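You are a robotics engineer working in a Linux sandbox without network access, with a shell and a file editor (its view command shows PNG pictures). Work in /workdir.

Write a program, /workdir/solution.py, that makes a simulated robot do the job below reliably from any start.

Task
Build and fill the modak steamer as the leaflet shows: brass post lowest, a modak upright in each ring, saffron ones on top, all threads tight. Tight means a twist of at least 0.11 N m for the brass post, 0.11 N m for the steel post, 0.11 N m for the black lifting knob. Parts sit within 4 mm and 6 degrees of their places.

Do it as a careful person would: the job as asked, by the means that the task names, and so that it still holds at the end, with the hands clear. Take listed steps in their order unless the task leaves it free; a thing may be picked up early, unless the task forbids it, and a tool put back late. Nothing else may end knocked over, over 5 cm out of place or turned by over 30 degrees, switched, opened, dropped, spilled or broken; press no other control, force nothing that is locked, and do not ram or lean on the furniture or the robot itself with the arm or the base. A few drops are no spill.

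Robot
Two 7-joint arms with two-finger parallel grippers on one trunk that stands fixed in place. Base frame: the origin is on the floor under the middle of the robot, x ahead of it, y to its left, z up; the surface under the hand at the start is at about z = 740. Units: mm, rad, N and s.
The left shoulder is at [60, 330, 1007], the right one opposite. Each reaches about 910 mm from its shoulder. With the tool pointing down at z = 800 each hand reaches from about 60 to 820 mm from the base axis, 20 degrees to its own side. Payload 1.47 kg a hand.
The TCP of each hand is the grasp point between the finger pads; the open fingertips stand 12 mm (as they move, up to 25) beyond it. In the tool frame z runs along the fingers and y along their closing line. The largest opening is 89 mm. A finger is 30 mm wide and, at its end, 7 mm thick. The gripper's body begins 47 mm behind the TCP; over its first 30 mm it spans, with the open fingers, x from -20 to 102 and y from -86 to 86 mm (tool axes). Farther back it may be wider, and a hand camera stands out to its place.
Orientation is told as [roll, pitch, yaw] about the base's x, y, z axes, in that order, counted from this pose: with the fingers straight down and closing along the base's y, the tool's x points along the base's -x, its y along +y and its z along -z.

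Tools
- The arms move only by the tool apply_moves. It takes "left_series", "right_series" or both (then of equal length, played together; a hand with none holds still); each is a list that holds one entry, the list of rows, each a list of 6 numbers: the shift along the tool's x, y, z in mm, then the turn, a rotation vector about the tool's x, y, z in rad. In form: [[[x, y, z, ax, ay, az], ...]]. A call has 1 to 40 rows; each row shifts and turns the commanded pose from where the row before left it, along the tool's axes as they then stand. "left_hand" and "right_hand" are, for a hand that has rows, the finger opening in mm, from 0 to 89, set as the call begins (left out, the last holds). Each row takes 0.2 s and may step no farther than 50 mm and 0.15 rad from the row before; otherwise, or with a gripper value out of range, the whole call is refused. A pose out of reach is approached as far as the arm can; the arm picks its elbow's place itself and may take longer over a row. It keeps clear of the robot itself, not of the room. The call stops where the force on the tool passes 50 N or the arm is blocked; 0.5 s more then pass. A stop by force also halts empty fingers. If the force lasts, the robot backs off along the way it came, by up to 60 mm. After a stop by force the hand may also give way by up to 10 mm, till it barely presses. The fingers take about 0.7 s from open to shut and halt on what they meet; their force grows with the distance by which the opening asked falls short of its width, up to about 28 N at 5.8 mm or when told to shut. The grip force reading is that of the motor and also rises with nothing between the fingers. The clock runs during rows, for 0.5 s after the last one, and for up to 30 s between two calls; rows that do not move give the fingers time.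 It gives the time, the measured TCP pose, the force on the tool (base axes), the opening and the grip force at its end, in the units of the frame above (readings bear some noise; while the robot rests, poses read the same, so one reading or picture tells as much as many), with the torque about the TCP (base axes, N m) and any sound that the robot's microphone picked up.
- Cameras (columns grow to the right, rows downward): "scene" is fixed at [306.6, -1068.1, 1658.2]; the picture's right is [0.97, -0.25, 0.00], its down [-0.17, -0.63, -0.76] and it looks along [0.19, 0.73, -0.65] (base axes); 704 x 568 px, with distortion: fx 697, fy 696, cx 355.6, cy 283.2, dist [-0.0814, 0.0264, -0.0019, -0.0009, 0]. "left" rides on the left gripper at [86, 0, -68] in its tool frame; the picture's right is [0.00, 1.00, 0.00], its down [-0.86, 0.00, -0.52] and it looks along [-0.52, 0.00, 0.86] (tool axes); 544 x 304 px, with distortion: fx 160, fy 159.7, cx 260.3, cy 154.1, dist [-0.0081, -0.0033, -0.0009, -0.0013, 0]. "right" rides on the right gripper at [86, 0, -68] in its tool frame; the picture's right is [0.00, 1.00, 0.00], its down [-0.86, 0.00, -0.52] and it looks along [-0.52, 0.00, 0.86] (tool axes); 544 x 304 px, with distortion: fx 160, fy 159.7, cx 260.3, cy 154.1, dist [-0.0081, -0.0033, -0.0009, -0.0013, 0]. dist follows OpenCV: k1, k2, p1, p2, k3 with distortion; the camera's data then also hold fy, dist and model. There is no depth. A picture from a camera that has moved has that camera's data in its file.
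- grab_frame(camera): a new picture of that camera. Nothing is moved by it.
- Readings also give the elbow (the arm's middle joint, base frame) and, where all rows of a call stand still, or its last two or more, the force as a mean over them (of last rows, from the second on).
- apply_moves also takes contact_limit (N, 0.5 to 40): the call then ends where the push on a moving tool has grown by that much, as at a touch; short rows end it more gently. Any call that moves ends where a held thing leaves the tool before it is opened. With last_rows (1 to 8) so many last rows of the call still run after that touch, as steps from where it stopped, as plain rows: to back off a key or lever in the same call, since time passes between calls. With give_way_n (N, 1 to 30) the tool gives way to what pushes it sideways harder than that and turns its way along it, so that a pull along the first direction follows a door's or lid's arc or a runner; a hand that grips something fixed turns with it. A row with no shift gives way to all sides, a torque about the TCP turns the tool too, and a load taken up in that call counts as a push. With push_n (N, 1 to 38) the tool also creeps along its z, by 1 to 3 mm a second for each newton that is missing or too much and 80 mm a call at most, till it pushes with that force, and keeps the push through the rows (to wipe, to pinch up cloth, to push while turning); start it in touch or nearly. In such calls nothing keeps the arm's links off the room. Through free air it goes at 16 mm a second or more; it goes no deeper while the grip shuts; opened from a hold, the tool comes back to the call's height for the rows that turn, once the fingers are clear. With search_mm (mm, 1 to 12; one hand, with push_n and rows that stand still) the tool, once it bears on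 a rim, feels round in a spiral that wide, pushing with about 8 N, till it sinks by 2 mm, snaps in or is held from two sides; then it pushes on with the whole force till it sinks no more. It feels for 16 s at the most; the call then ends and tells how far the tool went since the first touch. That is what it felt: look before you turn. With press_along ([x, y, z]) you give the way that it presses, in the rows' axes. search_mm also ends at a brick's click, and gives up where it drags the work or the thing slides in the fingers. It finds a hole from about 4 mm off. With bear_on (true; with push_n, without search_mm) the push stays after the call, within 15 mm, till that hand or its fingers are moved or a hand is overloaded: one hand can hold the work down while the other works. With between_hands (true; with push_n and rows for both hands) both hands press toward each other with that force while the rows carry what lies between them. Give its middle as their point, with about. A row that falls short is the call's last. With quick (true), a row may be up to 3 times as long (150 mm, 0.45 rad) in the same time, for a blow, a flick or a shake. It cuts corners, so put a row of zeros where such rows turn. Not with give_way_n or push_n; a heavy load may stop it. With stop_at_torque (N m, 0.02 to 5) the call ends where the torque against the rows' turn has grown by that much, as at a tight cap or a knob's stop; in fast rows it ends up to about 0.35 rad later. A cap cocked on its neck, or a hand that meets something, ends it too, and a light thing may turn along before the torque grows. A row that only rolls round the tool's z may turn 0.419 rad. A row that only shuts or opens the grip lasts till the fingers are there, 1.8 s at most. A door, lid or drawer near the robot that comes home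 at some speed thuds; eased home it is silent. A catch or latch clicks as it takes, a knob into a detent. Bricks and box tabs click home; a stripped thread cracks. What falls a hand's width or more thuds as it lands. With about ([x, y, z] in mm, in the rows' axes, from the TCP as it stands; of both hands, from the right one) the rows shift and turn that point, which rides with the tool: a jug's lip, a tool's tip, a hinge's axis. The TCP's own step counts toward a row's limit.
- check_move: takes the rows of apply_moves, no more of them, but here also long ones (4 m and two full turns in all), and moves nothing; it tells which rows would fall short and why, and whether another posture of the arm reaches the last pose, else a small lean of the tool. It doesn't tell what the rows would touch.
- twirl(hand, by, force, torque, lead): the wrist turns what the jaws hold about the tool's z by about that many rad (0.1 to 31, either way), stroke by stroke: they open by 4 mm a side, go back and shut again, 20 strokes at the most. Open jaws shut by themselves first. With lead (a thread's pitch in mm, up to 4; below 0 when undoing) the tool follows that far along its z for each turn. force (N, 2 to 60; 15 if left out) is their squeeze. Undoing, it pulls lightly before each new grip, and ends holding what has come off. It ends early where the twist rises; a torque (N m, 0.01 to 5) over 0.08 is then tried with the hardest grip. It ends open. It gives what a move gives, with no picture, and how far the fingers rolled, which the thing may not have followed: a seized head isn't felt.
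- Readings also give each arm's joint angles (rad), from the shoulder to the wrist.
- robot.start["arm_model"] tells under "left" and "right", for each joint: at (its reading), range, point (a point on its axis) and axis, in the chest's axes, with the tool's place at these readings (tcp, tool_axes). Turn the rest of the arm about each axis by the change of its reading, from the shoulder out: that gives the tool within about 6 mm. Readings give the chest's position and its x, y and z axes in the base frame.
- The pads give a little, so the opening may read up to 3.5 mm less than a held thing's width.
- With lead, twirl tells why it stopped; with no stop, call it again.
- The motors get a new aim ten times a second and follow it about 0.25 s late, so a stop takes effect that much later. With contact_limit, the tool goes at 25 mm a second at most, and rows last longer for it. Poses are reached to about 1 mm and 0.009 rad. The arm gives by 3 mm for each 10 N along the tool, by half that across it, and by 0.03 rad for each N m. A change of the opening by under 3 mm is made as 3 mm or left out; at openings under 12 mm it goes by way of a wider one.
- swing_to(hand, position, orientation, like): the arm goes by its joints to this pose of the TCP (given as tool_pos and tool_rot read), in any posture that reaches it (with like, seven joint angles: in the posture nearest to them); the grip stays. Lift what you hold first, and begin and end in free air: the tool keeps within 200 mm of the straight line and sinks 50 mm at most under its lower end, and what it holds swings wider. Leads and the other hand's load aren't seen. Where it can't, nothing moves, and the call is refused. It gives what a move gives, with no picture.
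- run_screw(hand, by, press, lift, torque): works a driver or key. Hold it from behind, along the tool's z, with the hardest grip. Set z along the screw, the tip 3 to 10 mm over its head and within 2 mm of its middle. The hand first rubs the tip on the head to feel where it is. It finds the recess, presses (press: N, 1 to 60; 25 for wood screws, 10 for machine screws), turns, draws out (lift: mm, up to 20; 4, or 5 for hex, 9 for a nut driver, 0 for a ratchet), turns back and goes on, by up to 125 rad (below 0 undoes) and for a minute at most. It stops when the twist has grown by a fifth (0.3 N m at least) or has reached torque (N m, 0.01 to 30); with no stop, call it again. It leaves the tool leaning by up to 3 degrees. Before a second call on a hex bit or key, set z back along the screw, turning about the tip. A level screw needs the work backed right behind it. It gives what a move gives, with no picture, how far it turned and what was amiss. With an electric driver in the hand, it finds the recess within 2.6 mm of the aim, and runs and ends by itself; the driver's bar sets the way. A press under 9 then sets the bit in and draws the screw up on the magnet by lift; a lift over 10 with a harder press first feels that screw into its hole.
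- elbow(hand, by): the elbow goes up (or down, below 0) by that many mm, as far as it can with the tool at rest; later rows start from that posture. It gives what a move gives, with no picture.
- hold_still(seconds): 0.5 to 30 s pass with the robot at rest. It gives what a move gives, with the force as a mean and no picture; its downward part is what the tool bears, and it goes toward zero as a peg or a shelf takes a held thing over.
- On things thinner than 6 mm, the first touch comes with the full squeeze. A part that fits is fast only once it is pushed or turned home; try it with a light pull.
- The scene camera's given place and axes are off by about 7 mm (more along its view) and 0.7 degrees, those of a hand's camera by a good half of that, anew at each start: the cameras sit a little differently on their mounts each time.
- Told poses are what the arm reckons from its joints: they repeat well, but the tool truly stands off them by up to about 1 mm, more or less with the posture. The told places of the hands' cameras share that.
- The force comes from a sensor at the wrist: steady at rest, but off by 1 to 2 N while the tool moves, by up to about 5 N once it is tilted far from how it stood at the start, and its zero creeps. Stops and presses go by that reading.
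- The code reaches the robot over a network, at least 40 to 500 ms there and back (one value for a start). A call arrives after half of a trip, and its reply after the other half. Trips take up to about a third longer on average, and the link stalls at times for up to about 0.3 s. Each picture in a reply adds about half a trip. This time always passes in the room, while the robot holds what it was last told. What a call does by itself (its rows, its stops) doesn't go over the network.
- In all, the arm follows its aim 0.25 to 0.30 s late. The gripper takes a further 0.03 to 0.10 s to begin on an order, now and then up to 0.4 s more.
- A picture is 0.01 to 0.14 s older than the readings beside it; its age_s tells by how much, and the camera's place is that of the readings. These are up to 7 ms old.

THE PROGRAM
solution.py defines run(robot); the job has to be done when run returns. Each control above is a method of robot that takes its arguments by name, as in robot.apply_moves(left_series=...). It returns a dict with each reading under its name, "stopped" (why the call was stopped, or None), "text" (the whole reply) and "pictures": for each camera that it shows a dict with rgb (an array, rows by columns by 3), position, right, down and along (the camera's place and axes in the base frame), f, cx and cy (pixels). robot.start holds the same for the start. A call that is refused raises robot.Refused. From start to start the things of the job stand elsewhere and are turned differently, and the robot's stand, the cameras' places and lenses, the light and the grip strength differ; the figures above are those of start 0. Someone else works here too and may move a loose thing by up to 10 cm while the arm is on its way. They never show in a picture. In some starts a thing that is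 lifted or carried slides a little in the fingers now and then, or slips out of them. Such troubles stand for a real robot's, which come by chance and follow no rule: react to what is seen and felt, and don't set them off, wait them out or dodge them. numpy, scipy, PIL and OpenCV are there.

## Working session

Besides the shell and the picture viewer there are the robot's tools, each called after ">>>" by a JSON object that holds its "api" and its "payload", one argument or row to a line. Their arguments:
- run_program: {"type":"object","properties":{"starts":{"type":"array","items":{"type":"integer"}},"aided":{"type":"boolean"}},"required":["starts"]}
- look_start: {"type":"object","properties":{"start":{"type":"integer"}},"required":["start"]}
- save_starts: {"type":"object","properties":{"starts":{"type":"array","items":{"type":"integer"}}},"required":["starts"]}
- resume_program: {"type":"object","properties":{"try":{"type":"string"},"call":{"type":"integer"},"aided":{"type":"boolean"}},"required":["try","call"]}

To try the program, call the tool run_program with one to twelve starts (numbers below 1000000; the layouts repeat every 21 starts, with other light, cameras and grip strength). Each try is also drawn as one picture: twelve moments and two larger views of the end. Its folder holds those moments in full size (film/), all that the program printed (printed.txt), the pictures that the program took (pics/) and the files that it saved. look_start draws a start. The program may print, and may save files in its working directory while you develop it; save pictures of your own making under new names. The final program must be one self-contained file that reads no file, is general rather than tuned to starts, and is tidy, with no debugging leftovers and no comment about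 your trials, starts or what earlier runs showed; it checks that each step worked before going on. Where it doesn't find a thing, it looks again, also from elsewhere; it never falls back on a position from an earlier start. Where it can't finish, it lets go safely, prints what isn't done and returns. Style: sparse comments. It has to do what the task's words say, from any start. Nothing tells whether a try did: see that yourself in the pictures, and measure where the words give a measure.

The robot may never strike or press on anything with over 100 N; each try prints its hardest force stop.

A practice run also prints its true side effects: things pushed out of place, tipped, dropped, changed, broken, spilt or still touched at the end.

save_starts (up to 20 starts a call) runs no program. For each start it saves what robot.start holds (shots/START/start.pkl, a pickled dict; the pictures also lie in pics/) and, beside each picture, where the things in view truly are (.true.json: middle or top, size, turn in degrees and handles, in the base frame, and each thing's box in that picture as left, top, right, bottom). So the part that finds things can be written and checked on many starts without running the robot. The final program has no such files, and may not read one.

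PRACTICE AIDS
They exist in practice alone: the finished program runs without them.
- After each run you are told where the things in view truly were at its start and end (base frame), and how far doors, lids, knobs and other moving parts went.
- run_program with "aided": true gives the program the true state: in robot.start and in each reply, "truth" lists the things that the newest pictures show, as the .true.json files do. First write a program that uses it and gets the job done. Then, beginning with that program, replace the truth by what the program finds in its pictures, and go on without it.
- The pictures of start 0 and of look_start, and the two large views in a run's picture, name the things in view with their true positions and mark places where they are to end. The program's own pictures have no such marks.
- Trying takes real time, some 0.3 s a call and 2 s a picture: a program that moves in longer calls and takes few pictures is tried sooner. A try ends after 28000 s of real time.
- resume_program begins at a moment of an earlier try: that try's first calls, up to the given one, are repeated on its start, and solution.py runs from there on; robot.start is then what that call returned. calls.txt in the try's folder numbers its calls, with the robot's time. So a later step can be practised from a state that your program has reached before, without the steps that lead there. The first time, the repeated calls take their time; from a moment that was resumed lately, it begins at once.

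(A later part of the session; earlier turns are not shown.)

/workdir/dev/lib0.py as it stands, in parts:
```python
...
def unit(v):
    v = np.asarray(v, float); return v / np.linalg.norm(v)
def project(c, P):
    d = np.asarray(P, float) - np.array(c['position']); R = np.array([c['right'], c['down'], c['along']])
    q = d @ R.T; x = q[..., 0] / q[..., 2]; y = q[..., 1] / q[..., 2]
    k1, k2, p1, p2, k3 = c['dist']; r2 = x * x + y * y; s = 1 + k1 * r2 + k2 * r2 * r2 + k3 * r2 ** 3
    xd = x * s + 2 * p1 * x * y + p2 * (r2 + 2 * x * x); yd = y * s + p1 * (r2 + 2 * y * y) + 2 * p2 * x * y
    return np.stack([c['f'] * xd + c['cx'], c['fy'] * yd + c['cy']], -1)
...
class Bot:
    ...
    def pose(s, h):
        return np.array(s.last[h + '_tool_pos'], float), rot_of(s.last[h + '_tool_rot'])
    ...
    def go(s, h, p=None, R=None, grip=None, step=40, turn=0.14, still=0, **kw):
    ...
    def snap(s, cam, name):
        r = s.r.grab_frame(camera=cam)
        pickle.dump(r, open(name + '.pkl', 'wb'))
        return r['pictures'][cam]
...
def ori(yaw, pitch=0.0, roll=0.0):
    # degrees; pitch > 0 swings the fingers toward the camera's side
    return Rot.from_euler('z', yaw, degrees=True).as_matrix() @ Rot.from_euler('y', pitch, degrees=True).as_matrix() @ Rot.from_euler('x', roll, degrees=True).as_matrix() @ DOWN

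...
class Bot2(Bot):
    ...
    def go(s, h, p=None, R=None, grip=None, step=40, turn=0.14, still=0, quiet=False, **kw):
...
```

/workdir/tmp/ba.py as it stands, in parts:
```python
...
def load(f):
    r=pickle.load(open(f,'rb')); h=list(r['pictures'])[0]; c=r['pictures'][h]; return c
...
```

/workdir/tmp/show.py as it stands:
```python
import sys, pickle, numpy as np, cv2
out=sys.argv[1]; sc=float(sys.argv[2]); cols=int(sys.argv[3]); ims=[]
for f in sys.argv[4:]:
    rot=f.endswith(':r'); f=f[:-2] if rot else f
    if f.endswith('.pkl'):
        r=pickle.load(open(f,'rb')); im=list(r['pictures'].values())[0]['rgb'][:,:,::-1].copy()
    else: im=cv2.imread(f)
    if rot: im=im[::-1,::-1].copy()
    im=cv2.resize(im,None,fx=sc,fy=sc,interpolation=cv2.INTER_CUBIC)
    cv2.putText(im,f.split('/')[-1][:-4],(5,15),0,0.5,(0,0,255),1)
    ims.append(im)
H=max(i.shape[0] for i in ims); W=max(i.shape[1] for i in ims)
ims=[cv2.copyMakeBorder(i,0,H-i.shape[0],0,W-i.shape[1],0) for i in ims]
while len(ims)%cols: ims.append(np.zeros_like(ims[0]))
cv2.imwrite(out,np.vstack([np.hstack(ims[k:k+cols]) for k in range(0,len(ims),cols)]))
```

View /workdir/tmp/a.png

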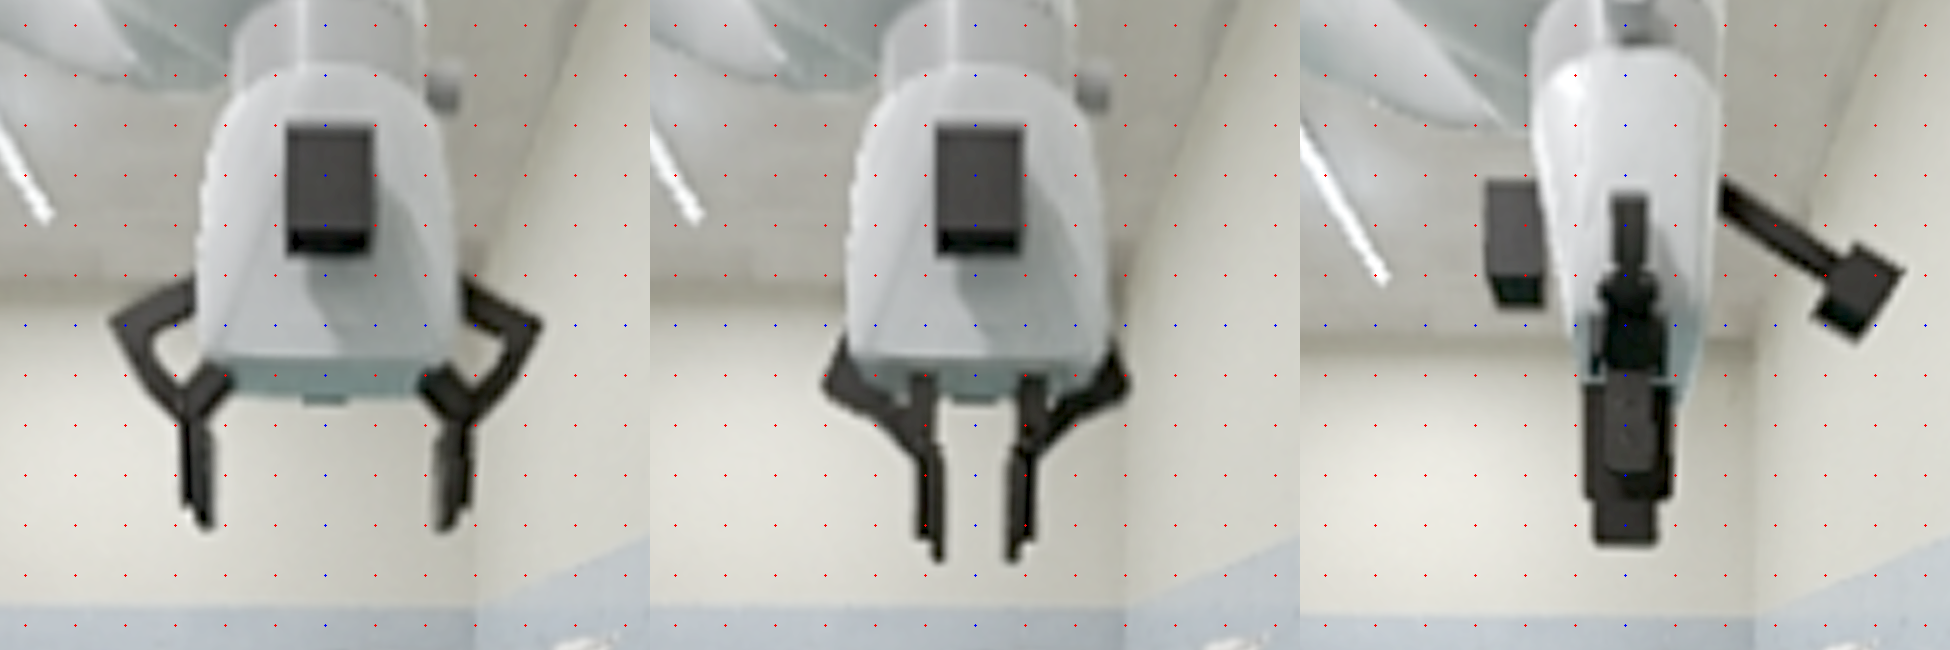

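View /workdir/tmp/b.png

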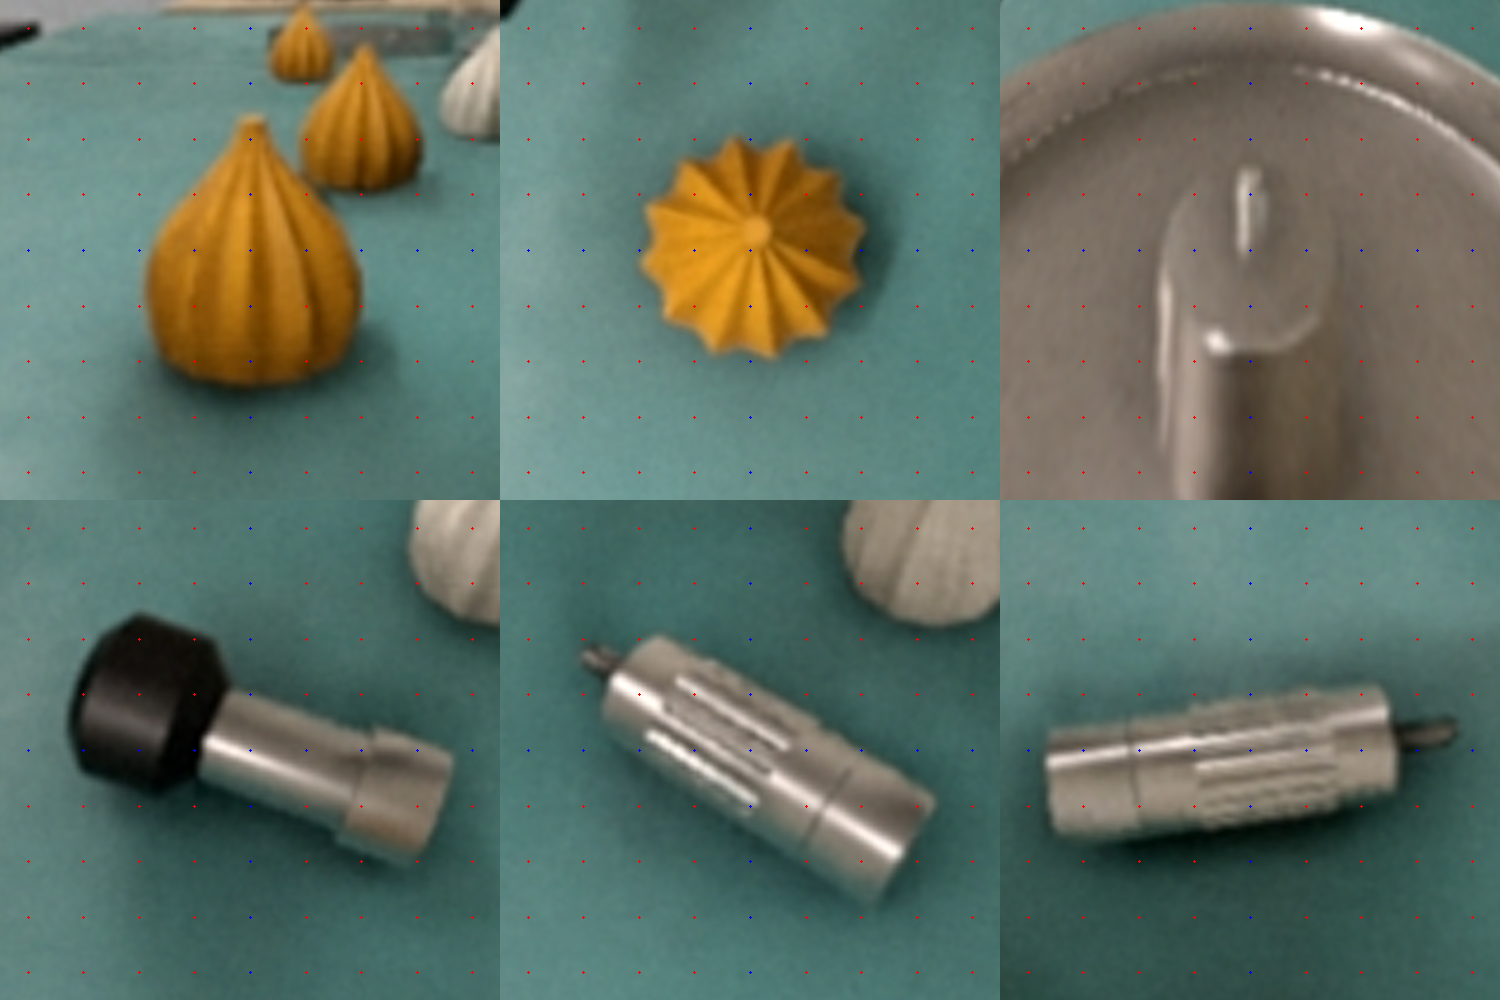

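```bash
cd /workdir; cat >> dev/lib0.py <<'E'

from scipy.optimize import least_squares
from scipy import ndimage as ni
XC = {'left': np.array([-2.08,-2.8,14.24,-0.05,0.82,-1.17]), 'right': np.array([-1.54,1.98,-0.59,0.09,0.93,-1.3])}
def fix(c, x):
    c = dict(c); M = np.array([c['right'], c['down'], c['along']]).T
    c['position'] = c['position'] + M @ x[:3]; M = M @ Rot.from_rotvec(x[3:6] / 100).as_matrix(); c['right'], c['down'], c['along'] = M.T; return c
HOLES = np.array([(0, 0, 0)] + [(r * math.cos(a), r * math.sin(a), 0) for a in np.radians([45, 135, 225, 315]) for r in (28, 42, 56, 68)]
   + [(50 * math.cos(a) + 11 * math.cos(b), 50 * math.sin(a) + 11 * math.sin(b), 0) for a in np.radians([0, 90, 180, 270]) for b in np.radians(np.arange(0, 360, 60))])
def spots(c):
    g=np.log(c['rgb'][...,0].astype(np.float32)+12)
    r=cv2.GaussianBlur(g,(0,0),2.4)-cv2.GaussianBlur(g,(0,0),1.0)
    b=cv2.GaussianBlur(g,(0,0),1.3); xx=cv2.Sobel(b,-1,2,0); yy=cv2.Sobel(b,-1,0,2); xy=cv2.Sobel(b,-1,1,1)
    m=(xx+yy)/2-np.sqrt(((xx-yy)/2)**2+xy**2)
    v,u=np.nonzero((m==ni.maximum_filter(m,5))&(m>0.06)); ok=(u>2)&(v>2)&(u<541)&(v<301); u,v=u[ok],v[ok]
    du=(r[v,u+1]-r[v,u-1])/(2*(2*r[v,u]-r[v,u+1]-r[v,u-1])); dv=(r[v+1,u]-r[v-1,u])/(2*(2*r[v,u]-r[v+1,u]-r[v-1,u]))
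    return np.c_[u+np.clip(du,-1,1),v+np.clip(dv,-1,1)]
def fit_plate(c, p, R):
    s = spots(c); best = None
    for rx in (-.12, -.06, 0, .06, .12):
      for ry in (-.12, -.06, 0, .06, .12):
        for dz in (-8, -4, 0, 4):
          R1 = Rot.from_rotvec([rx, ry, 0]).as_matrix() @ R
          uv = project(c, HOLES @ R1.T + p + [0, 0, dz]); D = (s[:, None] - uv[None]).reshape(-1, 2); D = D[np.abs(D).max(1) < 14]
          if not len(D): continue
          n = (np.abs(D[:, None] - D[None]).max(2) < 1.5).sum(1)
          if best is None or n.max() > best[0]: best = (n.max(), uv + D[n.argmax()], R1, p + [0, 0, dz])
    _, uv, R, p = best
    for tol in (3, 2, 1.2):
        E = np.linalg.norm(uv[:, None] - s[None], axis=2); i = np.nonzero(E.min(1) < tol)[0]; m = s[E.argmin(1)[i]]
        f = lambda x: project(c, HOLES @ (Rot.from_rotvec(x[3:] / 100).as_matrix() @ R).T + p + x[:3])
        x = least_squares(lambda x: (f(x)[i] - m).ravel(), np.zeros(6), loss='soft_l1', f_scale=.3).x
        uv = f(x); p = p + x[:3]; R = Rot.from_rotvec(x[3:] / 100).as_matrix() @ R
    return p, R, len(i)
def Rz(d): return Rot.from_euler('z', d, degrees=True).as_matrix()
def hd(d): return np.array([math.cos(math.radians(d)), math.sin(math.radians(d)), 0])
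def brief(r, h):
    return '\n'.join(l for l in r['text'].split('\n') if not any(k in l for k in ('chest', 'elbow', 'joint angles', 'left_' if h == 'right' else 'right_'))).replace('\n', ' | ')
E
cat > dev/e3.py <<'E'
def run(robot):
    b = Bot2(robot); h = 'left'
    C = np.array([507.6, 173.6, 741.6]); RP = Rz(-122.4)
    b.go(h, [450, 200, 950], ori(192.6), quiet=True)
    g = C + 76 * hd(102.6)
    b.go(h, [g[0], g[1], 810], grip=20, still=2)
    p, R, n = fit_plate(fix(b.snap(h, 'p0'), XC[h]), C, RP); print('plate', p.round(2), Rot.from_matrix(R).as_euler('xyz', degrees=True).round(2), n)
    b.go(h, [g[0], g[1], 755], contact_limit=4, step=3)
    print(brief(b.last, h))
    z = b.pose(h)[0][2]
    b.go(h, [g[0], g[1], z + 3], still=2)
    b.go(h, grip=0, still=4)
    p, R, n = fit_plate(fix(b.snap(h, 'p1'), XC[h]), C, RP); print('plate', p.round(2), Rot.from_matrix(R).as_euler('xyz', degrees=True).round(2), n)
    b.go(h, [g[0], g[1], z + 83], step=15, still=3)
    for k in range(2):
        p, R, n = fit_plate(fix(b.snap(h, 'p2'), XC[h]), C + [0, 0, 80], RP); print('plate', p.round(2), Rot.from_matrix(R).as_euler('xyz', degrees=True).round(2), n)
        b.go(h, still=10)
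    t, T = b.pose(h); pin, Rin = T.T @ (p - t), T.T @ R
    print('in hand', pin.round(2))
    def put(P, **kw):
        T = Rz(-90) @ Rin.T
        return b.go(h, np.array(P) - T @ pin, T, **kw)
    put([620, -50, 830], step=25, still=2)
    p, R, n = fit_plate(fix(b.snap(h, 'p3'), XC[h]), np.array([620, -50, 830.]), Rz(-90)); print('plate', p.round(2), Rot.from_matrix(R).as_euler('xyz', degrees=True).round(2), n)
    t, T = b.pose(h); pin, Rin = T.T @ (p - t), T.T @ R
    print('in hand', pin.round(2))
    put([620.3, -49.7, 791], step=10, still=2)
    b.snap(h, 'p4')
    put([620.3, -49.7, 768], step=2, contact_limit=2)
    print(brief(b.last, h))
    b.go(h, still=3)
    t, T = b.pose(h)
    p, R, n = fit_plate(fix(b.snap(h, 'p5'), XC[h]), t + T @ pin, Rz(-90)); print('plate', p.round(2), Rot.from_matrix(R).as_euler('xyz', degrees=True).round(2), n, (t + T @ pin).round(2))
    b.go(h, grip=20, still=4)
    b.go(h, t + [0, 0, 40], still=2)
    p, R, n = fit_plate(fix(b.snap(h, 'p6'), XC[h]), p, Rz(-90)); print('plate', p.round(2), Rot.from_matrix(R).as_euler('xyz', degrees=True).round(2), n)
    b.go(h, [450, 300, 1000], ori(180), quiet=True)
E
cat dev/lib0.py dev/e3.py > solution.py
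```

```text
(no output)
```

>>> {"api": "run_program", "payload": {
  "starts": [0]
}}

```text
start 0: the program ran to its end; ended at 41 s after 23 calls; force stops 0; side effects: none; picture: runs/006_start0/film.png
truly, at the start (base frame, mm): steamer base middle [620.0, -50.0, 763.0], turned -90.0 degrees; steamer plate middle [507.0, 173.0, 747.0], turned -123.0 degrees; white modak middle [519.0, -171.0, 761.0], turned -167.0 degrees; white modak middle [734.0, -297.0, 761.0], turned -178.0 degrees; white modak middle [564.0, -367.0, 761.0], turned 107.0 degrees; white modak middle [611.0, -184.0, 761.0], turned 165.0 degrees; steamer plate middle [696.0, 435.0, 747.0], turned -34.0 degrees; white modak middle [745.0, -29.0, 761.0], turned 79.0 degrees; white modak middle [509.0, -440.0, 761.0], turned -174.0 degrees; white modak middle [812.0, -293.0, 761.0], turned -104.0 degrees; white modak middle [781.0, -218.0, 761.0], turned 0.0 degrees; steamer plate middle [760.0, 190.0, 747.0], turned -65.0 degrees; saffron modak middle [455.0, -246.0, 761.0], turned 47.0 degrees; saffron modak middle [420.0, -364.0, 761.0], turned -63.0 degrees; saffron modak middle [689.0, -449.0, 761.0], turned -5.0 degrees; saffron modak middle [449.0, -12.0, 761.0], turned -53.0 degrees
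truly, at the end (base frame, mm): steamer base middle [620.0, -50.0, 763.0], turned -90.0 degrees; steamer plate middle [620.0, -51.0, 779.0], turned -90.0 degrees; white modak middle [519.0, -171.0, 761.0], turned -167.0 degrees; white modak middle [734.0, -297.0, 761.0], turned -178.0 degrees; white modak middle [564.0, -367.0, 761.0], turned 107.0 degrees; white modak middle [611.0, -184.0, 761.0], turned 165.0 degrees; steamer plate middle [696.0, 435.0, 747.0], turned -34.0 degrees; white modak middle [745.0, -29.0, 761.0], turned 79.0 degrees; white modak middle [509.0, -440.0, 761.0], turned -174.0 degrees; white modak middle [812.0, -293.0, 761.0], turned -104.0 degrees; white modak middle [781.0, -218.0, 761.0], turned 0.0 degrees; steamer plate middle [760.0, 190.0, 747.0], turned -65.0 degrees; saffron modak middle [455.0, -246.0, 761.0], turned 47.0 degrees; saffron modak middle [420.0, -364.0, 761.0], turned -63.0 degrees; saffron modak middle [689.0, -449.0, 761.0], turned -5.0 degrees; saffron modak middle [449.0, -12.0, 761.0], turned -53.0 degrees
.189, -3.316] | stopped in row 17 (left hand): the force on the tool changed by as much as was asked; the commanded pose now lies on the row's line, as far along as the tool got
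l [490.3 248.4 771.1] e [-0.7  0.6  0. ] [0. 0. 0.] F [0.0, 0.0, -0.1] T [0.01, -0.01, 0.0] w 20.0 0.1 q7 0.43/0.43
l [490.4 248.4 771. ] e [ 0.1  0.  -0.1] [ 0.1  0.  -0. ] F [-0.3, -0.1, 0.0] T [0.03, -0.08, -0.04] w 3.2 25.4 q7 0.43/0.43
plate [508.08 175.04 741.76] [  -0.2    -0.15 -122.49] 39
l [490.6 247.9 851.1] e [-0.4  0.1  0. ] [ 0.2  0.  -0. ] F [0.1, -0.1, -2.0] T [0.16, 0.04, 0.0] w 3.2 25.0 q7 0.41/0.41
plate [507.49 174.66 818.18] [  -2.03    1.87 -122.5 ] 39
l [490.6 247.9 851.1] e [0. 0. 0.] [0. 0. 0.] F [0.0, -0.3, -2.0] T [0.18, 0.02, 0.0] w 3.2 26.0 q7 0.41/0.41
plate [507.48 174.7  818.04] [  -2.12    1.92 -122.53] 39
l [490.6 247.9 851.1] e [0. 0. 0.] [0. 0. 0.] F [0.1, -0.3, -1.9] T [0.18, 0.04, 0.0] w 3.2 25.3 q7 0.41/0.41
in hand [ 1.   75.25 32.75]
l [566.1   3.9 860.1] e [0.8 0.2 0.8] [-0.4 -0.3  0.1] F [-0.4, -0.2, -1.8] T [0.13, 0.04, 0.01] w 3.2 26.1 q7 1.40/1.40
plate [621.47 -49.71 830.7 ] [-2.000e-02 -0.000e+00 -8.984e+01] 39
in hand [ 1.44 75.36 33.51]
l [565.4   4.4 820.5] e [0.3 0.3 0.1] [0.1 0.1 0.2] F [0.0, -0.3, -1.7] T [0.16, 0.1, 0.01] w 3.2 25.5 q7 1.40/1.40
STOP stopped in row 12 (left hand): the force on the tool changed by as much as was asked; the commanded pose now lies on the row's line, as far along as the tool got
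l [565.2   4.2 802.5] e [0.1 0.1 5.1] [0.1 0.1 0.2] F [0.1, 0.0, -0.9] T [0.11, 0.12, 0.01] w 3.2 25.2 q7 1.41/1.41
t: 32.2 | left_tool_pos: [565.2, 4.2, 802.5] | left_tool_rot: [0.051, -0.002, -2.358] | left_force: [0.1, 0.0, -0.9] | left_torque: [0.11, 0.12, 0.01] | left_grip_width: 3.2 | left_grasp_force: 25.2 | left joints allow a turn about the tool's z of: [4.887, -2.269] | stopped in row 12 (left hand): the force on the tool changed by as much as was asked; the commanded pose now lies on the row's line, as far along as the tool got
l [565.3   4.1 802.5] e [ 0.1 -0.1  0. ] [0. 0. 0.] F [0.0, 0.0, -1.2] T [0.09, 0.08, 0.0] w 3.2 24.9 q7 1.41/1.41
plate [620.92 -49.59 773.91] [  0.34  -0.53 -89.96] 39 [620.61 -49.45 772.87]
l [565.2   4.1 802.5] e [-0.1  0.   0. ] [0. 0. 0.] F [0.1, -0.3, 0.0] T [0.04, 0.0, 0.01] w 20.0 0.2 q7 1.41/1.41
l [565.5   3.7 842.8] e [ 0.2 -0.4  0.3] [-0. -0.  0.] F [0.2, -0.5, 0.1] T [0.07, 0.02, 0.0] w 20.0 0.1 q7 1.40/1.40
plate [620.57 -49.25 773.56] [-1.600e-01 -8.000e-02 -8.995e+01] 37
```

```bash
cd /workdir; d=runs/006_start0; head -5 $d/printed.txt | cut -c1-400; python3 tmp/show.py tmp/a.png 1.3 2 $d/{p0,p2,p4,p6}.pkl:r
```

```text
l [490.3 247.9 811. ] e [-0.7  0.1  1. ] [ 0.2  0.1 -0.2] F [0.0, 0.0, 0.2] T [0.01, 0.0, 0.0] w 20.0 0.1 q7 0.42/0.42
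plate [508.31 173.67 741.54] [-3.0000e-02 -2.3000e-01 -1.2237e+02] 40
STOP stopped in row 17 (left hand): the force on the tool changed by as much as was asked; the commanded pose now lies on the row's line, as far along as the tool got
l [491.2 247.5 768.1] e [ 0.2 -0.3 13.1] [-0.1 -0.   0. ] F [-0.3, 0.1, 0.6] T [0.02, -0.01, 0.0] w 20.0 0.1 q7 0.43/0.44
t: 11.8 | left_tool_pos: [491.2, 247.5, 768.1] | left_tool_rot: [0.002, -0.003, -2.927] | left_force: [-0.3, 0.1, 0.6] | left_torque: [0.02, -0.01, 0.0] | left_grip_width: 20.0 | left_grasp_force: 0.1 | left joints allow a turn about the tool's z of: [4.189, -3.316] | stopped in row 17 (left hand): the force on the tool changed by as much as was asked; the commanded pose now lies on the row's line
```

View /workdir/tmp/a.png

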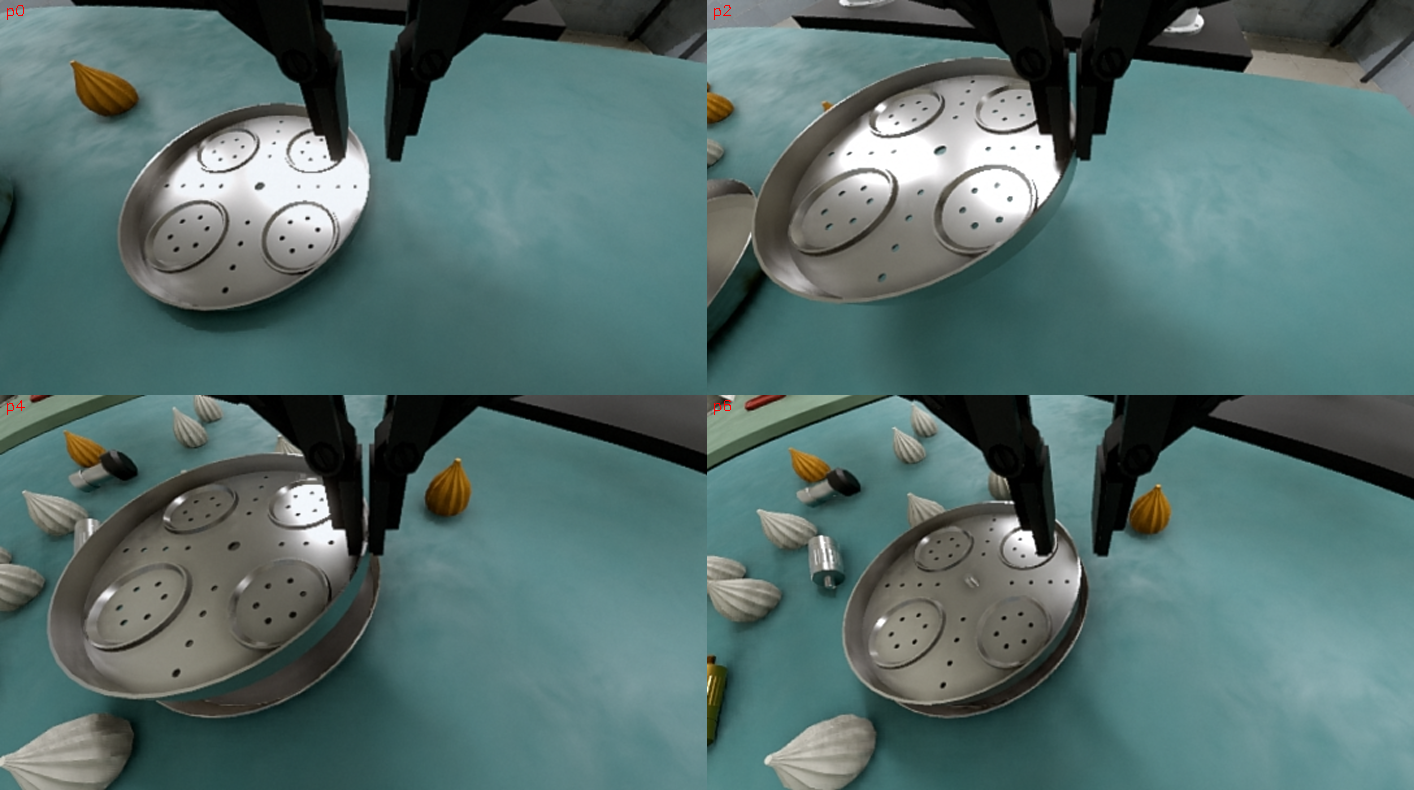

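```bash
cd /workdir; cat > tmp/teal.py <<'E'
import sys; sys.path.insert(0,'dev')
from lib0 import *
def teal(rgb):
    f=cv2.GaussianBlur(rgb.astype(np.float32),(0,0),0.6)
    return ((f[...,1]+f[...,2])/2-f[...,0])/((f[...,1]+f[...,2])/2+f[...,0]+12), (np.maximum(f[...,1],f[...,2])-f[...,0])/(f[...,1]+f[...,0]+12)
ims=[]
cs=[pickle.load(open(f'shots/{i}/start.pkl','rb'))['pictures'][h] for i,h in ((18,'right'),(14,'right'),(5,'right'))]+[list(pickle.load(open(f,'rb'))['pictures'].values())[0] for f in ('runs/006_start0/p0.pkl','runs/005_start0/st_2.pkl')]
for c in cs:
    a,b=teal(c['rgb']); m=np.median(a[a>0.08])
    ims.append(np.hstack([c['rgb'][...,::-1],cv2.applyColorMap(np.clip((a/m+.5)*128,0,255).astype(np.uint8),cv2.COLORMAP_JET),cv2.cvtColor(((a/m<.45)*255).astype(np.uint8),cv2.COLOR_GRAY2BGR)]))
cv2.imwrite('tmp/a.png',np.vstack(ims))
for i in range(21):
    s=pickle.load(open(f'shots/{i}/start.pkl','rb'))
    o=[]
    for h in ('left','right','scene'):
        r=s['pictures'][h]['rgb']; a,b=teal(r); k=a>0.08
        o.append((np.median(r[k],0).astype(int).tolist(),round(float(np.median(a[k])),2)))
    if i%2==0: print(i,o)
E
python3 tmp/teal.py
```

```text
0 [([75, 118, 117], 0.22), ([80, 119, 112], 0.17), ([67, 109, 106], 0.22)]
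2 [([68, 113, 118], 0.24), ([61, 102, 104], 0.23), ([59, 101, 105], 0.25)]
4 [([59, 106, 108], 0.26), ([53, 93, 94], 0.25), ([49, 93, 94], 0.28)]
6 [([73, 124, 122], 0.24), ([60, 106, 101], 0.25), ([47, 88, 88], 0.27)]
8 [([52, 84, 79], 0.2), ([50, 85, 83], 0.23), ([54, 90, 85], 0.22)]
10 [([67, 108, 101], 0.2), ([63, 102, 92], 0.19), ([57, 101, 95], 0.24)]
12 [([51, 90, 89], 0.25), ([65, 115, 115], 0.26), ([53, 96, 96], 0.27)]
14 [([66, 106, 101], 0.2), ([65, 109, 108], 0.23), ([47, 80, 76], 0.23)]
16 [([59, 99, 96], 0.23), ([54, 90, 85], 0.22), ([46, 84, 83], 0.26)]
18 [([56, 94, 85], 0.21), ([55, 94, 85], 0.22), ([52, 86, 75], 0.2)]
20 [([49, 86, 90], 0.26), ([42, 78, 79], 0.27), ([49, 90, 93], 0.28)]
```

View /workdir/tmp/a.png

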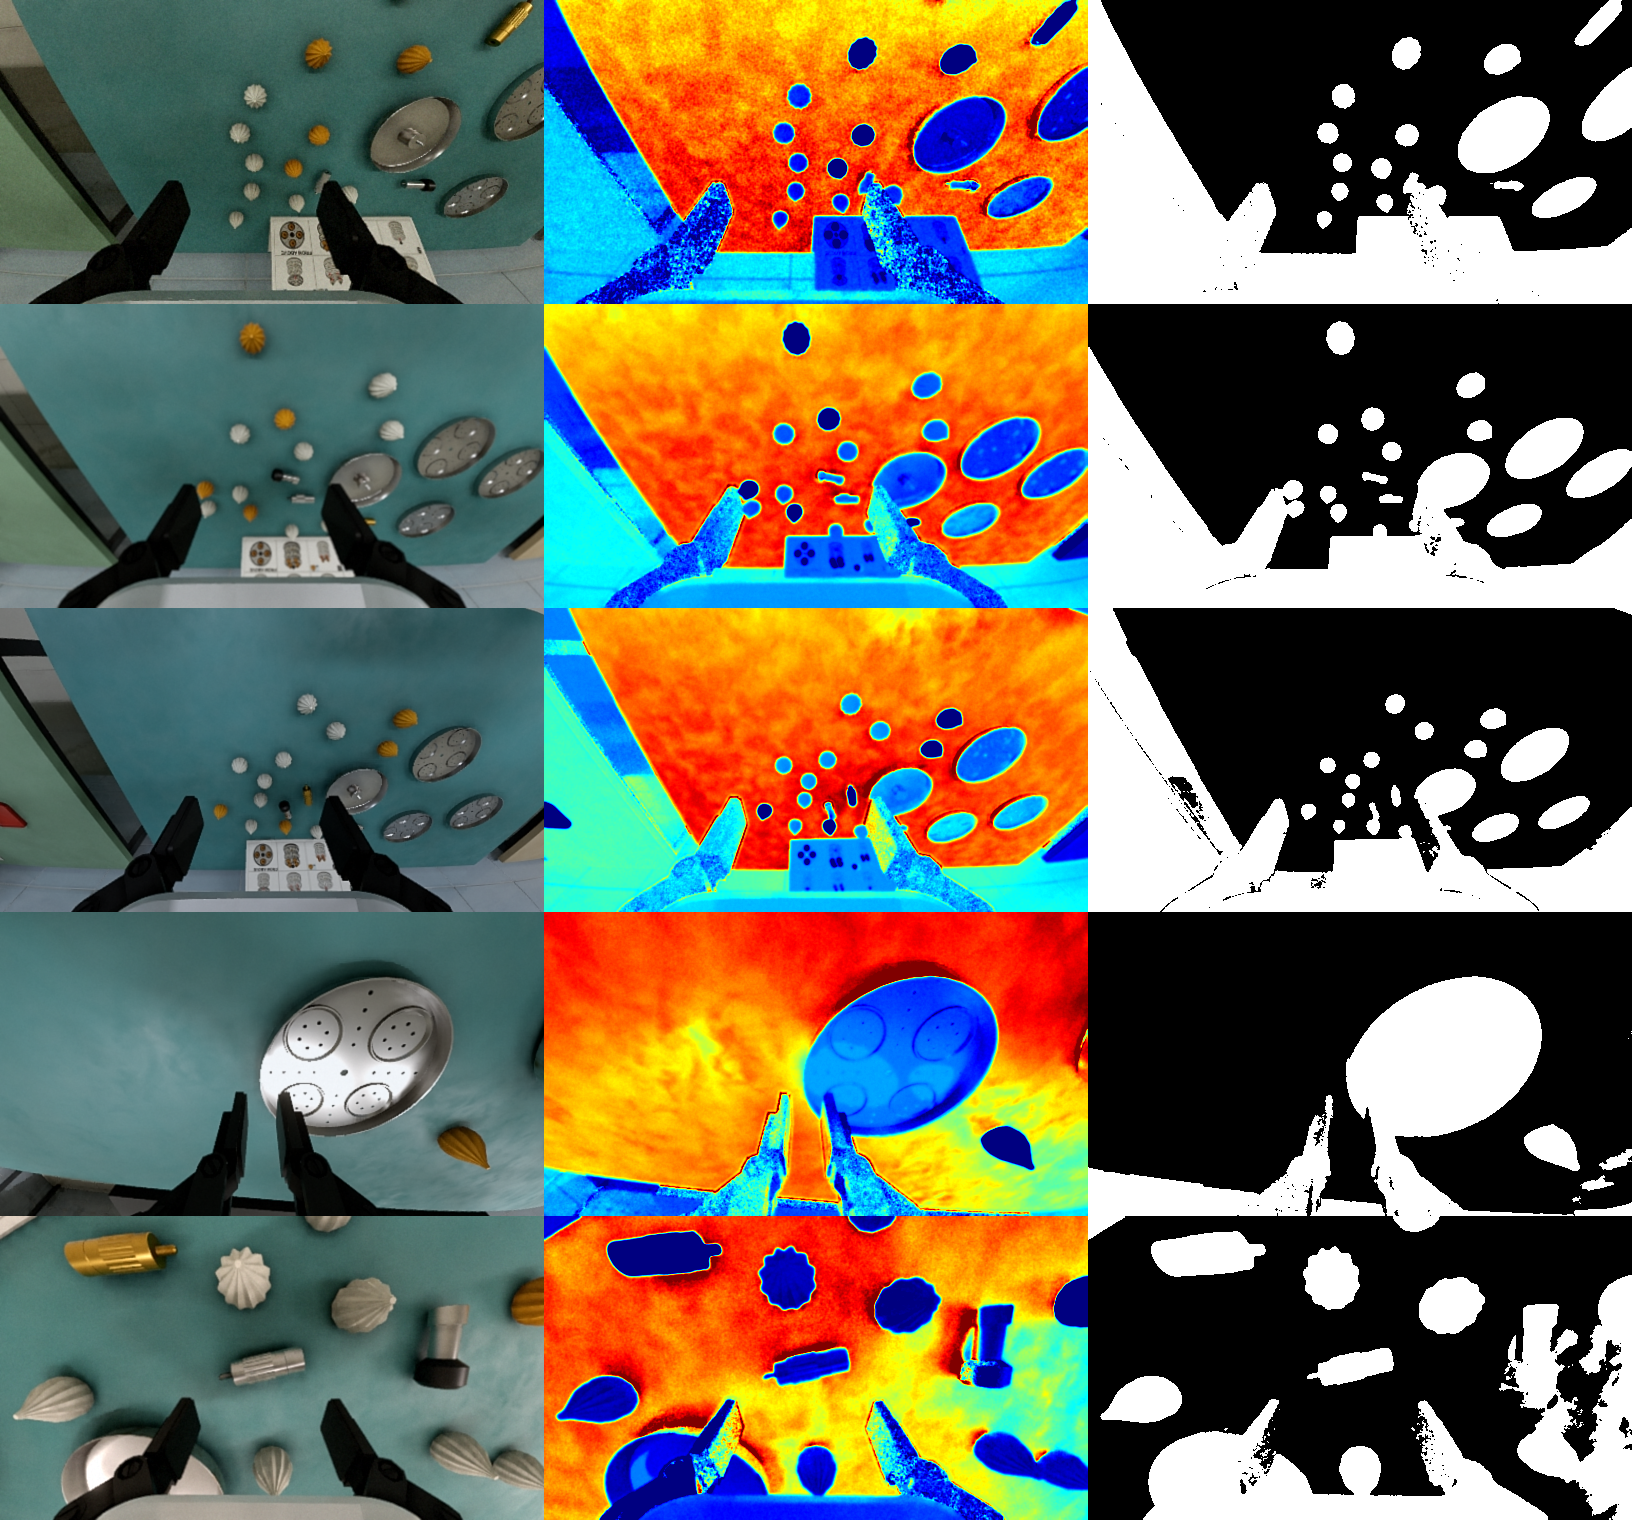

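```bash
cd /workdir; cat >> dev/lib0.py <<'E'

from scipy.optimize import minimize
def cover(rgb):
    f = cv2.GaussianBlur(rgb.astype(np.float32), (0, 0), 0.6)
    t = (0.75 * f[..., 1] + 0.25 * f[..., 2] - f[..., 0]) / (f[..., 1] + f[..., 0] + 12)
    table = np.median(t[t > 0.1])
    bg = cv2.GaussianBlur(cv2.morphologyEx(cv2.GaussianBlur(t, (0, 0), 2), cv2.MORPH_CLOSE, np.ones((45, 45))), (0, 0), 5)
    bg = np.clip(bg, 0.45 * table, table)
    return np.clip((0.75 - t / bg) / 0.6, 0, 1)
POST = [[(11, 0), (11, 62)], [(2.5, 62), (2.5, 76)]]
KNOB = [[(11, 0), (11, 15)], [(9, 15), (9, 44)], [(9, 44), (16, 49), (16, 62), (11, 68)]]
MODAK = [[(16, 0), (19, 5), (19.7, 12), (18, 19), (13.5, 26), (6.5, 34)], [(6.5, 34), (2.5, 41), (2.3, 43)]]
ANG = np.linspace(0, 2 * np.pi, 24, endpoint=False)
def solid(shape, p, a):
    u = unit(np.cross(a, [0.3, 0.1, 1] if abs(a[2]) < .7 else [1, 0, 0])); ring = np.outer(np.cos(ANG), u) + np.outer(np.sin(ANG), np.cross(a, u))
    return [np.vstack([p + s * a + r * ring for r, s in part]) for part in shape]
def paint(c, parts, box, k=4):
    im = np.zeros(((box[3] - box[1]) * k, (box[2] - box[0]) * k), np.uint8)
    for P in parts:
        uv = ((project(c, P) - box[:2] + 0.5) * k - 0.5) * 16
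        cv2.fillConvexPoly(im, cv2.convexHull(np.round(uv).astype(np.int32)), 255, shift=4)
    return cv2.GaussianBlur(cv2.resize(im, None, fx=1 / k, fy=1 / k, interpolation=cv2.INTER_AREA).astype(np.float32) / 255, (0, 0), .7)
def box_of(c, parts, pad):
    uv = project(c, np.vstack(parts)); H, W = c['rgb'].shape[:2]
    return np.r_[np.clip(np.floor(uv.min(0)) - pad, 0, [W - 2, H - 2]), np.clip(np.ceil(uv.max(0)) + pad, 2, [W, H])].astype(int)
def fit_solid(cs, make, x0, steps):
    boxes = [box_of(c, make(x0), 14) for c in cs]
    ms = [cover(c['rgb'])[b[1]:b[3], b[0]:b[2]] for c, b in zip(cs, boxes)]
    def cost(z):
        parts = make(x0 + z * steps)
        return sum(((paint(c, parts, b) - m) ** 2).sum() for c, b, m in zip(cs, boxes, ms))
    z = np.zeros(len(x0))
    for sc in (1, .5):
        r = minimize(cost, z, method='Nelder-Mead', options=dict(initial_simplex=np.vstack([z, z + sc * np.eye(len(z))]), xatol=.02, fatol=.05)); z = r.x
    return x0 + z * steps, r.fun
def lying(shape, x, r0=11, lean=0):
    a = hd(x[2]) * math.cos(lean) + [0, 0, math.sin(lean)]
    return solid(shape, np.array([x[0], x[1], 740 + r0]) - 31 * a + [0, 0, 31 * a[2]], a)
E
cat > tmp/f.py <<'E'
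import sys; sys.path.insert(0,'dev')
from lib0 import *
d='runs/005_start0/'
R=lambda n:fix(list(pickle.load(open(d+n+'.pkl','rb'))['pictures'].values())[0],XC['right'])
cs=[R('st_0'),R('st_2'),R('kn_3')]
print(fit_solid(cs[:2],lambda x:lying([[(x[3],0),(x[3],x[4])],[(2.5,x[4]),(2.5,x[4]+x[5])]],x),np.array([713,-209,84,11,62,13.]),np.array([2,2,3,1,2,2.])))
print(fit_solid([R('st_2')],lambda x:lying(POST,x),np.array([825,-145,-105.]),np.array([2,2,3.])))
for c in cs: print(fit_solid([c],lambda x:lying(POST,x),np.array([713,-209,84.]),np.array([2,2,3.])))
cs=[R('kn_%d'%k) for k in range(4)]
print(fit_solid(cs,lambda x:lying([[(11,0),(11,15)],[(9,15),(9,x[3])],[(9,x[3]),(x[4],x[5]),(x[4],x[6]),(x[8],x[7])]],x,11,.11),np.array([682,-355,162,44,16,49,62,68,11.]),np.array([2,2,3,1,1,1,1,1,1.])))
cs=[R('mo_%d'%k) for k in range(3)]
for c in cs: print(fit_solid([c],lambda x:solid(MODAK,np.r_[x,740],np.array([0,0,1.])),np.array([420,-364.]),np.array([2,2.])))
E
time python3 tmp/f.py
```

```text
(array([ 713.91069779, -211.14195679,   84.53900595,   10.28259175,
         57.80472207,   11.74588972]), np.float64(707.428466796875))
(array([ 826.74428061, -140.11054084, -104.19129419]), np.float64(283.8709411621094))
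(array([ 713.20714114, -210.89133658,   85.63751293]), np.float64(652.33154296875))
(array([ 714.14526611, -213.67575224,   84.15021104]), np.float64(169.85086059570312))
(array([ 702.90954123, -222.57420109,   88.32777016]), np.float64(20087.791015625))
(array([ 682.68742023, -353.73982235,  162.3908043 ,   47.11723272,
         12.97348765,   52.03007788,   61.4077508 ,   61.42568098,
         12.93511221]), np.float64(1172.4085693359375))
(array([ 420.31463799, -363.42508812]), np.float64(88.71732330322266))
(array([ 420.80739975, -364.41822052]), np.float64(185.8953399658203))
(array([ 420.42358589, -364.09560299]), np.float64(851.495361328125))
real	0m1.212s
user	0m1.411s
sys	0m0.044s
```

```bash
cd /workdir; cat > dev/e4.py <<'E'
def run(robot):
    b = Bot2(robot); h = 'right'; UP = np.array([0, 0, 1.])
    b.last = robot.hold_still(seconds=0.5)
    P = np.array([713.7, -211.5, 0]); A = 84.5
    b.go(h, [650, -250, 900], ori(A), quiet=True)
    b.go(h, P + 820 * UP, grip=40, still=1)
    b.go(h, P + 766 * UP, step=10, still=1)
    b.go(h, grip=0, still=4)
    b.go(h, P + 840 * UP, step=15, still=2)
    b.snap(h, 'q0')
    Q = np.array([540, -560, 0.]); A = 65
    b.go(h, Q + 840 * UP, ori(A), quiet=True)
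    b.go(h, Q + 775 * UP, step=15, quiet=True)
    b.go(h, Q + 760 * UP, step=2, contact_limit=3)
    b.go(h, grip=40, still=4)
    b.go(h, Q + 830 * UP, still=2)
    x, f = fit_solid([fix(b.snap(h, 'q1'), XC[h])], lambda x: lying(POST, x), np.array([540, -560, 65.]), np.array([2, 2, 3.])); print(x, f)
    th = math.radians(48); a = hd(x[2])
    T = np.r_[x[:2], 742 + 24 * math.cos(th) + 15 * math.sin(th)] + a * (4 + 24 * math.sin(th) - 15 * math.cos(th))
    b.go(h, T + 50 * UP, ori(x[2], 48), still=1)
    b.go(h, T, step=10, still=1)
    b.go(h, grip=0, still=4)
    b.go(h, T + 70 * UP, step=15, still=2)
    b.snap(h, 'q2')
    R0 = ori(x[2], 48); bot = R0.T @ (np.r_[x[:2], 751] - 31 * a - T)
    R1 = ori(x[2], -42)
    b.go(h, Q + 790 * UP - R1 @ bot, R1, still=2)
    b.snap(h, 'q3')
    b.go(h, Q + 748 * UP - R1 @ bot, step=10)
    b.go(h, Q + 734 * UP - R1 @ bot, step=1, contact_limit=3)
    b.go(h, grip=45, still=4)
    b.go(h, b.pose(h)[0] - 70 * R1[:, 2], step=15, still=1)
    b.snap(h, 'q4')
    b.go(h, Q + 850 * UP, ori(65), still=1, grip=60)
    x, f = fit_solid([fix(b.snap(h, 'q5'), XC[h])], lambda x: solid(POST, np.r_[x, 740], UP), Q[:2], np.array([2, 2.])); print(x, f)
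    b.go(h, Q + 850 * UP, ori(155), still=1)
    x2, f = fit_solid([fix(b.snap(h, 'q6'), XC[h])], lambda x: solid(POST, np.r_[x, 740], UP), Q[:2], np.array([2, 2.])); print(x2, f)
    x = np.r_[np.linalg.solve(np.array([hd(155)[:2], hd(245)[:2]]), [hd(155)[:2] @ x, hd(245)[:2] @ x2]), 0]; print(x)
    b.go(h, x + 791 * UP, step=10, still=1, grip=40)
    b.snap(h, 'q7')
    b.go(h, grip=0, still=4)
    b.go(h, grip=34, still=3)
    b.go(h, None, ori(65), still=1)
    b.go(h, grip=0, still=4)
    b.go(h, x + 870 * UP, step=15, still=2)
    b.snap(h, 'q8')
    b.go(h, [620, -50, 870], ori(120), still=2)
    p, R, n = fit_plate(fix(b.snap(h, 'q9'), XC[h]), np.array([620, -50, 773.5]), Rz(-90)); print('plate', p.round(2), Rot.from_matrix(R).as_euler('xyz', degrees=True).round(2), n)
    b.go(h, [620, -50, 843], step=10, still=2)
    b.snap(h, 'q10')
    b.go(h, [620, -50, 820], step=1, contact_limit=4)
    b.go(h, still=3)
    b.snap(h, 'q11')
E
cat dev/lib0.py dev/e4.py > solution.py; tail -3 runs/006_start0/calls.txt
```

```text
21 37.0 s apply_moves
22 37.1 s grab_frame
23 40.5 s apply_moves
```

>>> {"api": "resume_program", "payload": {
  "try": "runs/006_start0",
  "call": 23
}}

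```text
start 0: the program ran to its end; ended at 114 s after 44 calls; force stops 0; side effects: steamer post is still touched; picture: runs/007_start0/film.png
truly, at the start (base frame, mm): steamer base middle [620.0, -50.0, 763.0], turned -90.0 degrees; steamer plate middle [507.0, 173.0, 747.0], turned -123.0 degrees; white modak middle [519.0, -171.0, 761.0], turned -167.0 degrees; white modak middle [734.0, -297.0, 761.0], turned -178.0 degrees; white modak middle [564.0, -367.0, 761.0], turned 107.0 degrees; white modak middle [611.0, -184.0, 761.0], turned 165.0 degrees; steamer plate middle [696.0, 435.0, 747.0], turned -34.0 degrees; white modak middle [745.0, -29.0, 761.0], turned 79.0 degrees; white modak middle [509.0, -440.0, 761.0], turned -174.0 degrees; white modak middle [812.0, -293.0, 761.0], turned -104.0 degrees; white modak middle [781.0, -218.0, 761.0], turned 0.0 degrees; steamer plate middle [760.0, 190.0, 747.0], turned -65.0 degrees; saffron modak middle [455.0, -246.0, 761.0], turned 47.0 degrees; saffron modak middle [420.0, -364.0, 761.0], turned -63.0 degrees; saffron modak middle [689.0, -449.0, 761.0], turned -5.0 degrees; saffron modak middle [449.0, -12.0, 761.0], turned -53.0 degrees
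truly, at the end (base frame, mm): steamer base middle [620.0, -50.0, 763.0], turned -90.0 degrees; steamer plate middle [620.0, -51.0, 779.0], turned -90.0 degrees; white modak middle [519.0, -171.0, 761.0], turned -167.0 degrees; white modak middle [734.0, -297.0, 761.0], turned -178.0 degrees; white modak middle [564.0, -367.0, 761.0], turned 107.0 degrees; white modak middle [611.0, -184.0, 761.0], turned 165.0 degrees; steamer plate middle [696.0, 435.0, 747.0], turned -34.0 degrees; white modak middle [745.0, -29.0, 761.0], turned 79.0 degrees; white modak middle [509.0, -440.0, 761.0], turned -174.0 degrees; white modak middle [812.0, -293.0, 761.0], turned -104.0 degrees; white modak middle [781.0, -218.0, 761.0], turned 0.0 degrees; steamer plate middle [760.0, 190.0, 747.0], turned -65.0 degrees; saffron modak middle [455.0, -246.0, 761.0], turned 47.0 degrees; saffron modak middle [420.0, -364.0, 761.0], turned -63.0 degrees; saffron modak middle [689.0, -449.0, 761.0], turned -5.0 degrees; saffron modak middle [449.0, -12.0, 761.0], turned -53.0 degrees
 1.41/1.38
r [ 532.7 -575.4  790.6] e [ 0.2  1.2 -0.2] [0.  0.1 0.1] F [1.9, 1.1, -0.2] T [-0.18, 0.23, 0.14] w 22.1 28.2 q7 1.37/1.38
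STOP stopped in row 8 (right hand): the force on the tool changed by as much as was asked; the commanded pose now lies on the row's line, as far along as the tool got
r [ 532.7 -576.6  785.3] e [ 0.2 -0.   8.5] [0. 0. 0.] F [2.2, 1.3, 0.4] T [-0.18, 0.23, 0.14] w 22.1 27.9 q7 1.37/1.36
r [ 532.7 -576.6  785.3] e [0. 0. 0.] [-0.  -0.1 -0.1] F [1.9, 1.2, 0.5] T [-0.19, 0.23, 0.14] w 44.8 0.0 q7 1.37/1.37
r [ 513.1 -618.9  837.7] e [-0.3  0.4  0.4] [ 0.  -0.  -0.1] F [1.9, 1.2, 0.5] T [-0.19, 0.23, 0.12] w 44.8 0.0 q7 1.33/1.34
r [ 540.1 -559.8  850.1] e [0.1 0.2 0.1] [0.2 0.2 0.2] F [-0.4, -0.3, 0.3] T [0.04, -0.06, 0.0] w 60.0 0.0 q7 1.90/1.89
[ 540.28828001 -559.95718026] 479.85662841796875
r [ 539.8 -560.3  850.2] e [-0.2 -0.3  0.2] [-0.1 -0.  -0.1] F [-0.7, -0.2, 0.3] T [0.03, -0.1, 0.0] w 60.0 0.0 q7 0.49/0.49
[ 541.91077423 -559.66536713] 440.0078430175781
[ 540.68983844 -559.09603542    0.        ]
r [ 540.6 -558.5  790.2] e [-0.1  0.6 -0.8] [ 0.   0.1 -0.1] F [-0.6, -0.2, 0.5] T [0.03, -0.1, 0.0] w 40.0 0.1 q7 0.55/0.55
r [ 540.5 -558.7  790.2] e [-0.1 -0.2  0. ] [0. 0. 0.] F [-0.7, -0.4, 0.5] T [0.03, -0.09, 0.01] w 22.1 27.7 q7 0.55/0.55
r [ 540.5 -558.7  790.2] e [0. 0. 0.] [0. 0. 0.] F [-0.6, -0.3, 0.4] T [0.04, -0.09, 0.0] w 33.6 0.0 q7 0.55/0.55
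r [ 540.3 -558.7  790.6] e [-0.2  0.   0.4] [0.  0.  0.1] F [-0.7, -0.1, 0.5] T [0.02, -0.1, 0.0] w 33.6 0.0 q7 1.96/1.97
r [ 540.3 -558.7  790.5] e [ 0.   0.  -0.1] [0. 0. 0.] F [-0.8, 0.0, 0.5] T [0.03, -0.09, 0.0] w 22.1 27.7 q7 1.96/1.96
r [ 541.2 -558.8  869.3] e [ 0.5  0.3 -0.7] [0. 0. 0.] F [-0.5, 0.0, -0.2] T [0.01, -0.08, 0.01] w 22.1 27.4 q7 1.87/1.87
r [619.5 -50.  872. ] e [-0.5  0.   2. ] [-0.1 -0.3  0.1] F [-0.7, -0.2, 0.0] T [0.02, -0.11, 0.01] w 22.1 27.7 q7 1.90/1.90
plate [619.97 -50.26 773.9 ] [  0.17  -0.61 -89.93] 32
r [619.6 -49.6 842.9] e [-0.4  0.4 -0.1] [ 0.1  0.1 -0.1] F [-0.7, -0.2, -0.1] T [0.02, -0.1, 0.01] w 22.1 28.0 q7 1.92/1.91
STOP stopped in row 21 (right hand): the force on the tool changed by as much as was asked; the commanded pose now lies on the row's line, as far along as the tool got
r [619.8 -49.4 825.7] e [-0.2  0.6  5.7] [-0.  -0.   0.1] F [-0.5, -0.1, 0.8] T [0.05, -0.09, 0.01] w 22.1 28.0 q7 1.93/1.93
r [619.8 -49.5 825.7] e [ 0.  -0.1  0. ] [ 0.   0.  -0.1] F [-0.7, -0.3, 0.7] T [0.04, -0.09, 0.01] w 22.1 28.5 q7 1.93/1.93
```

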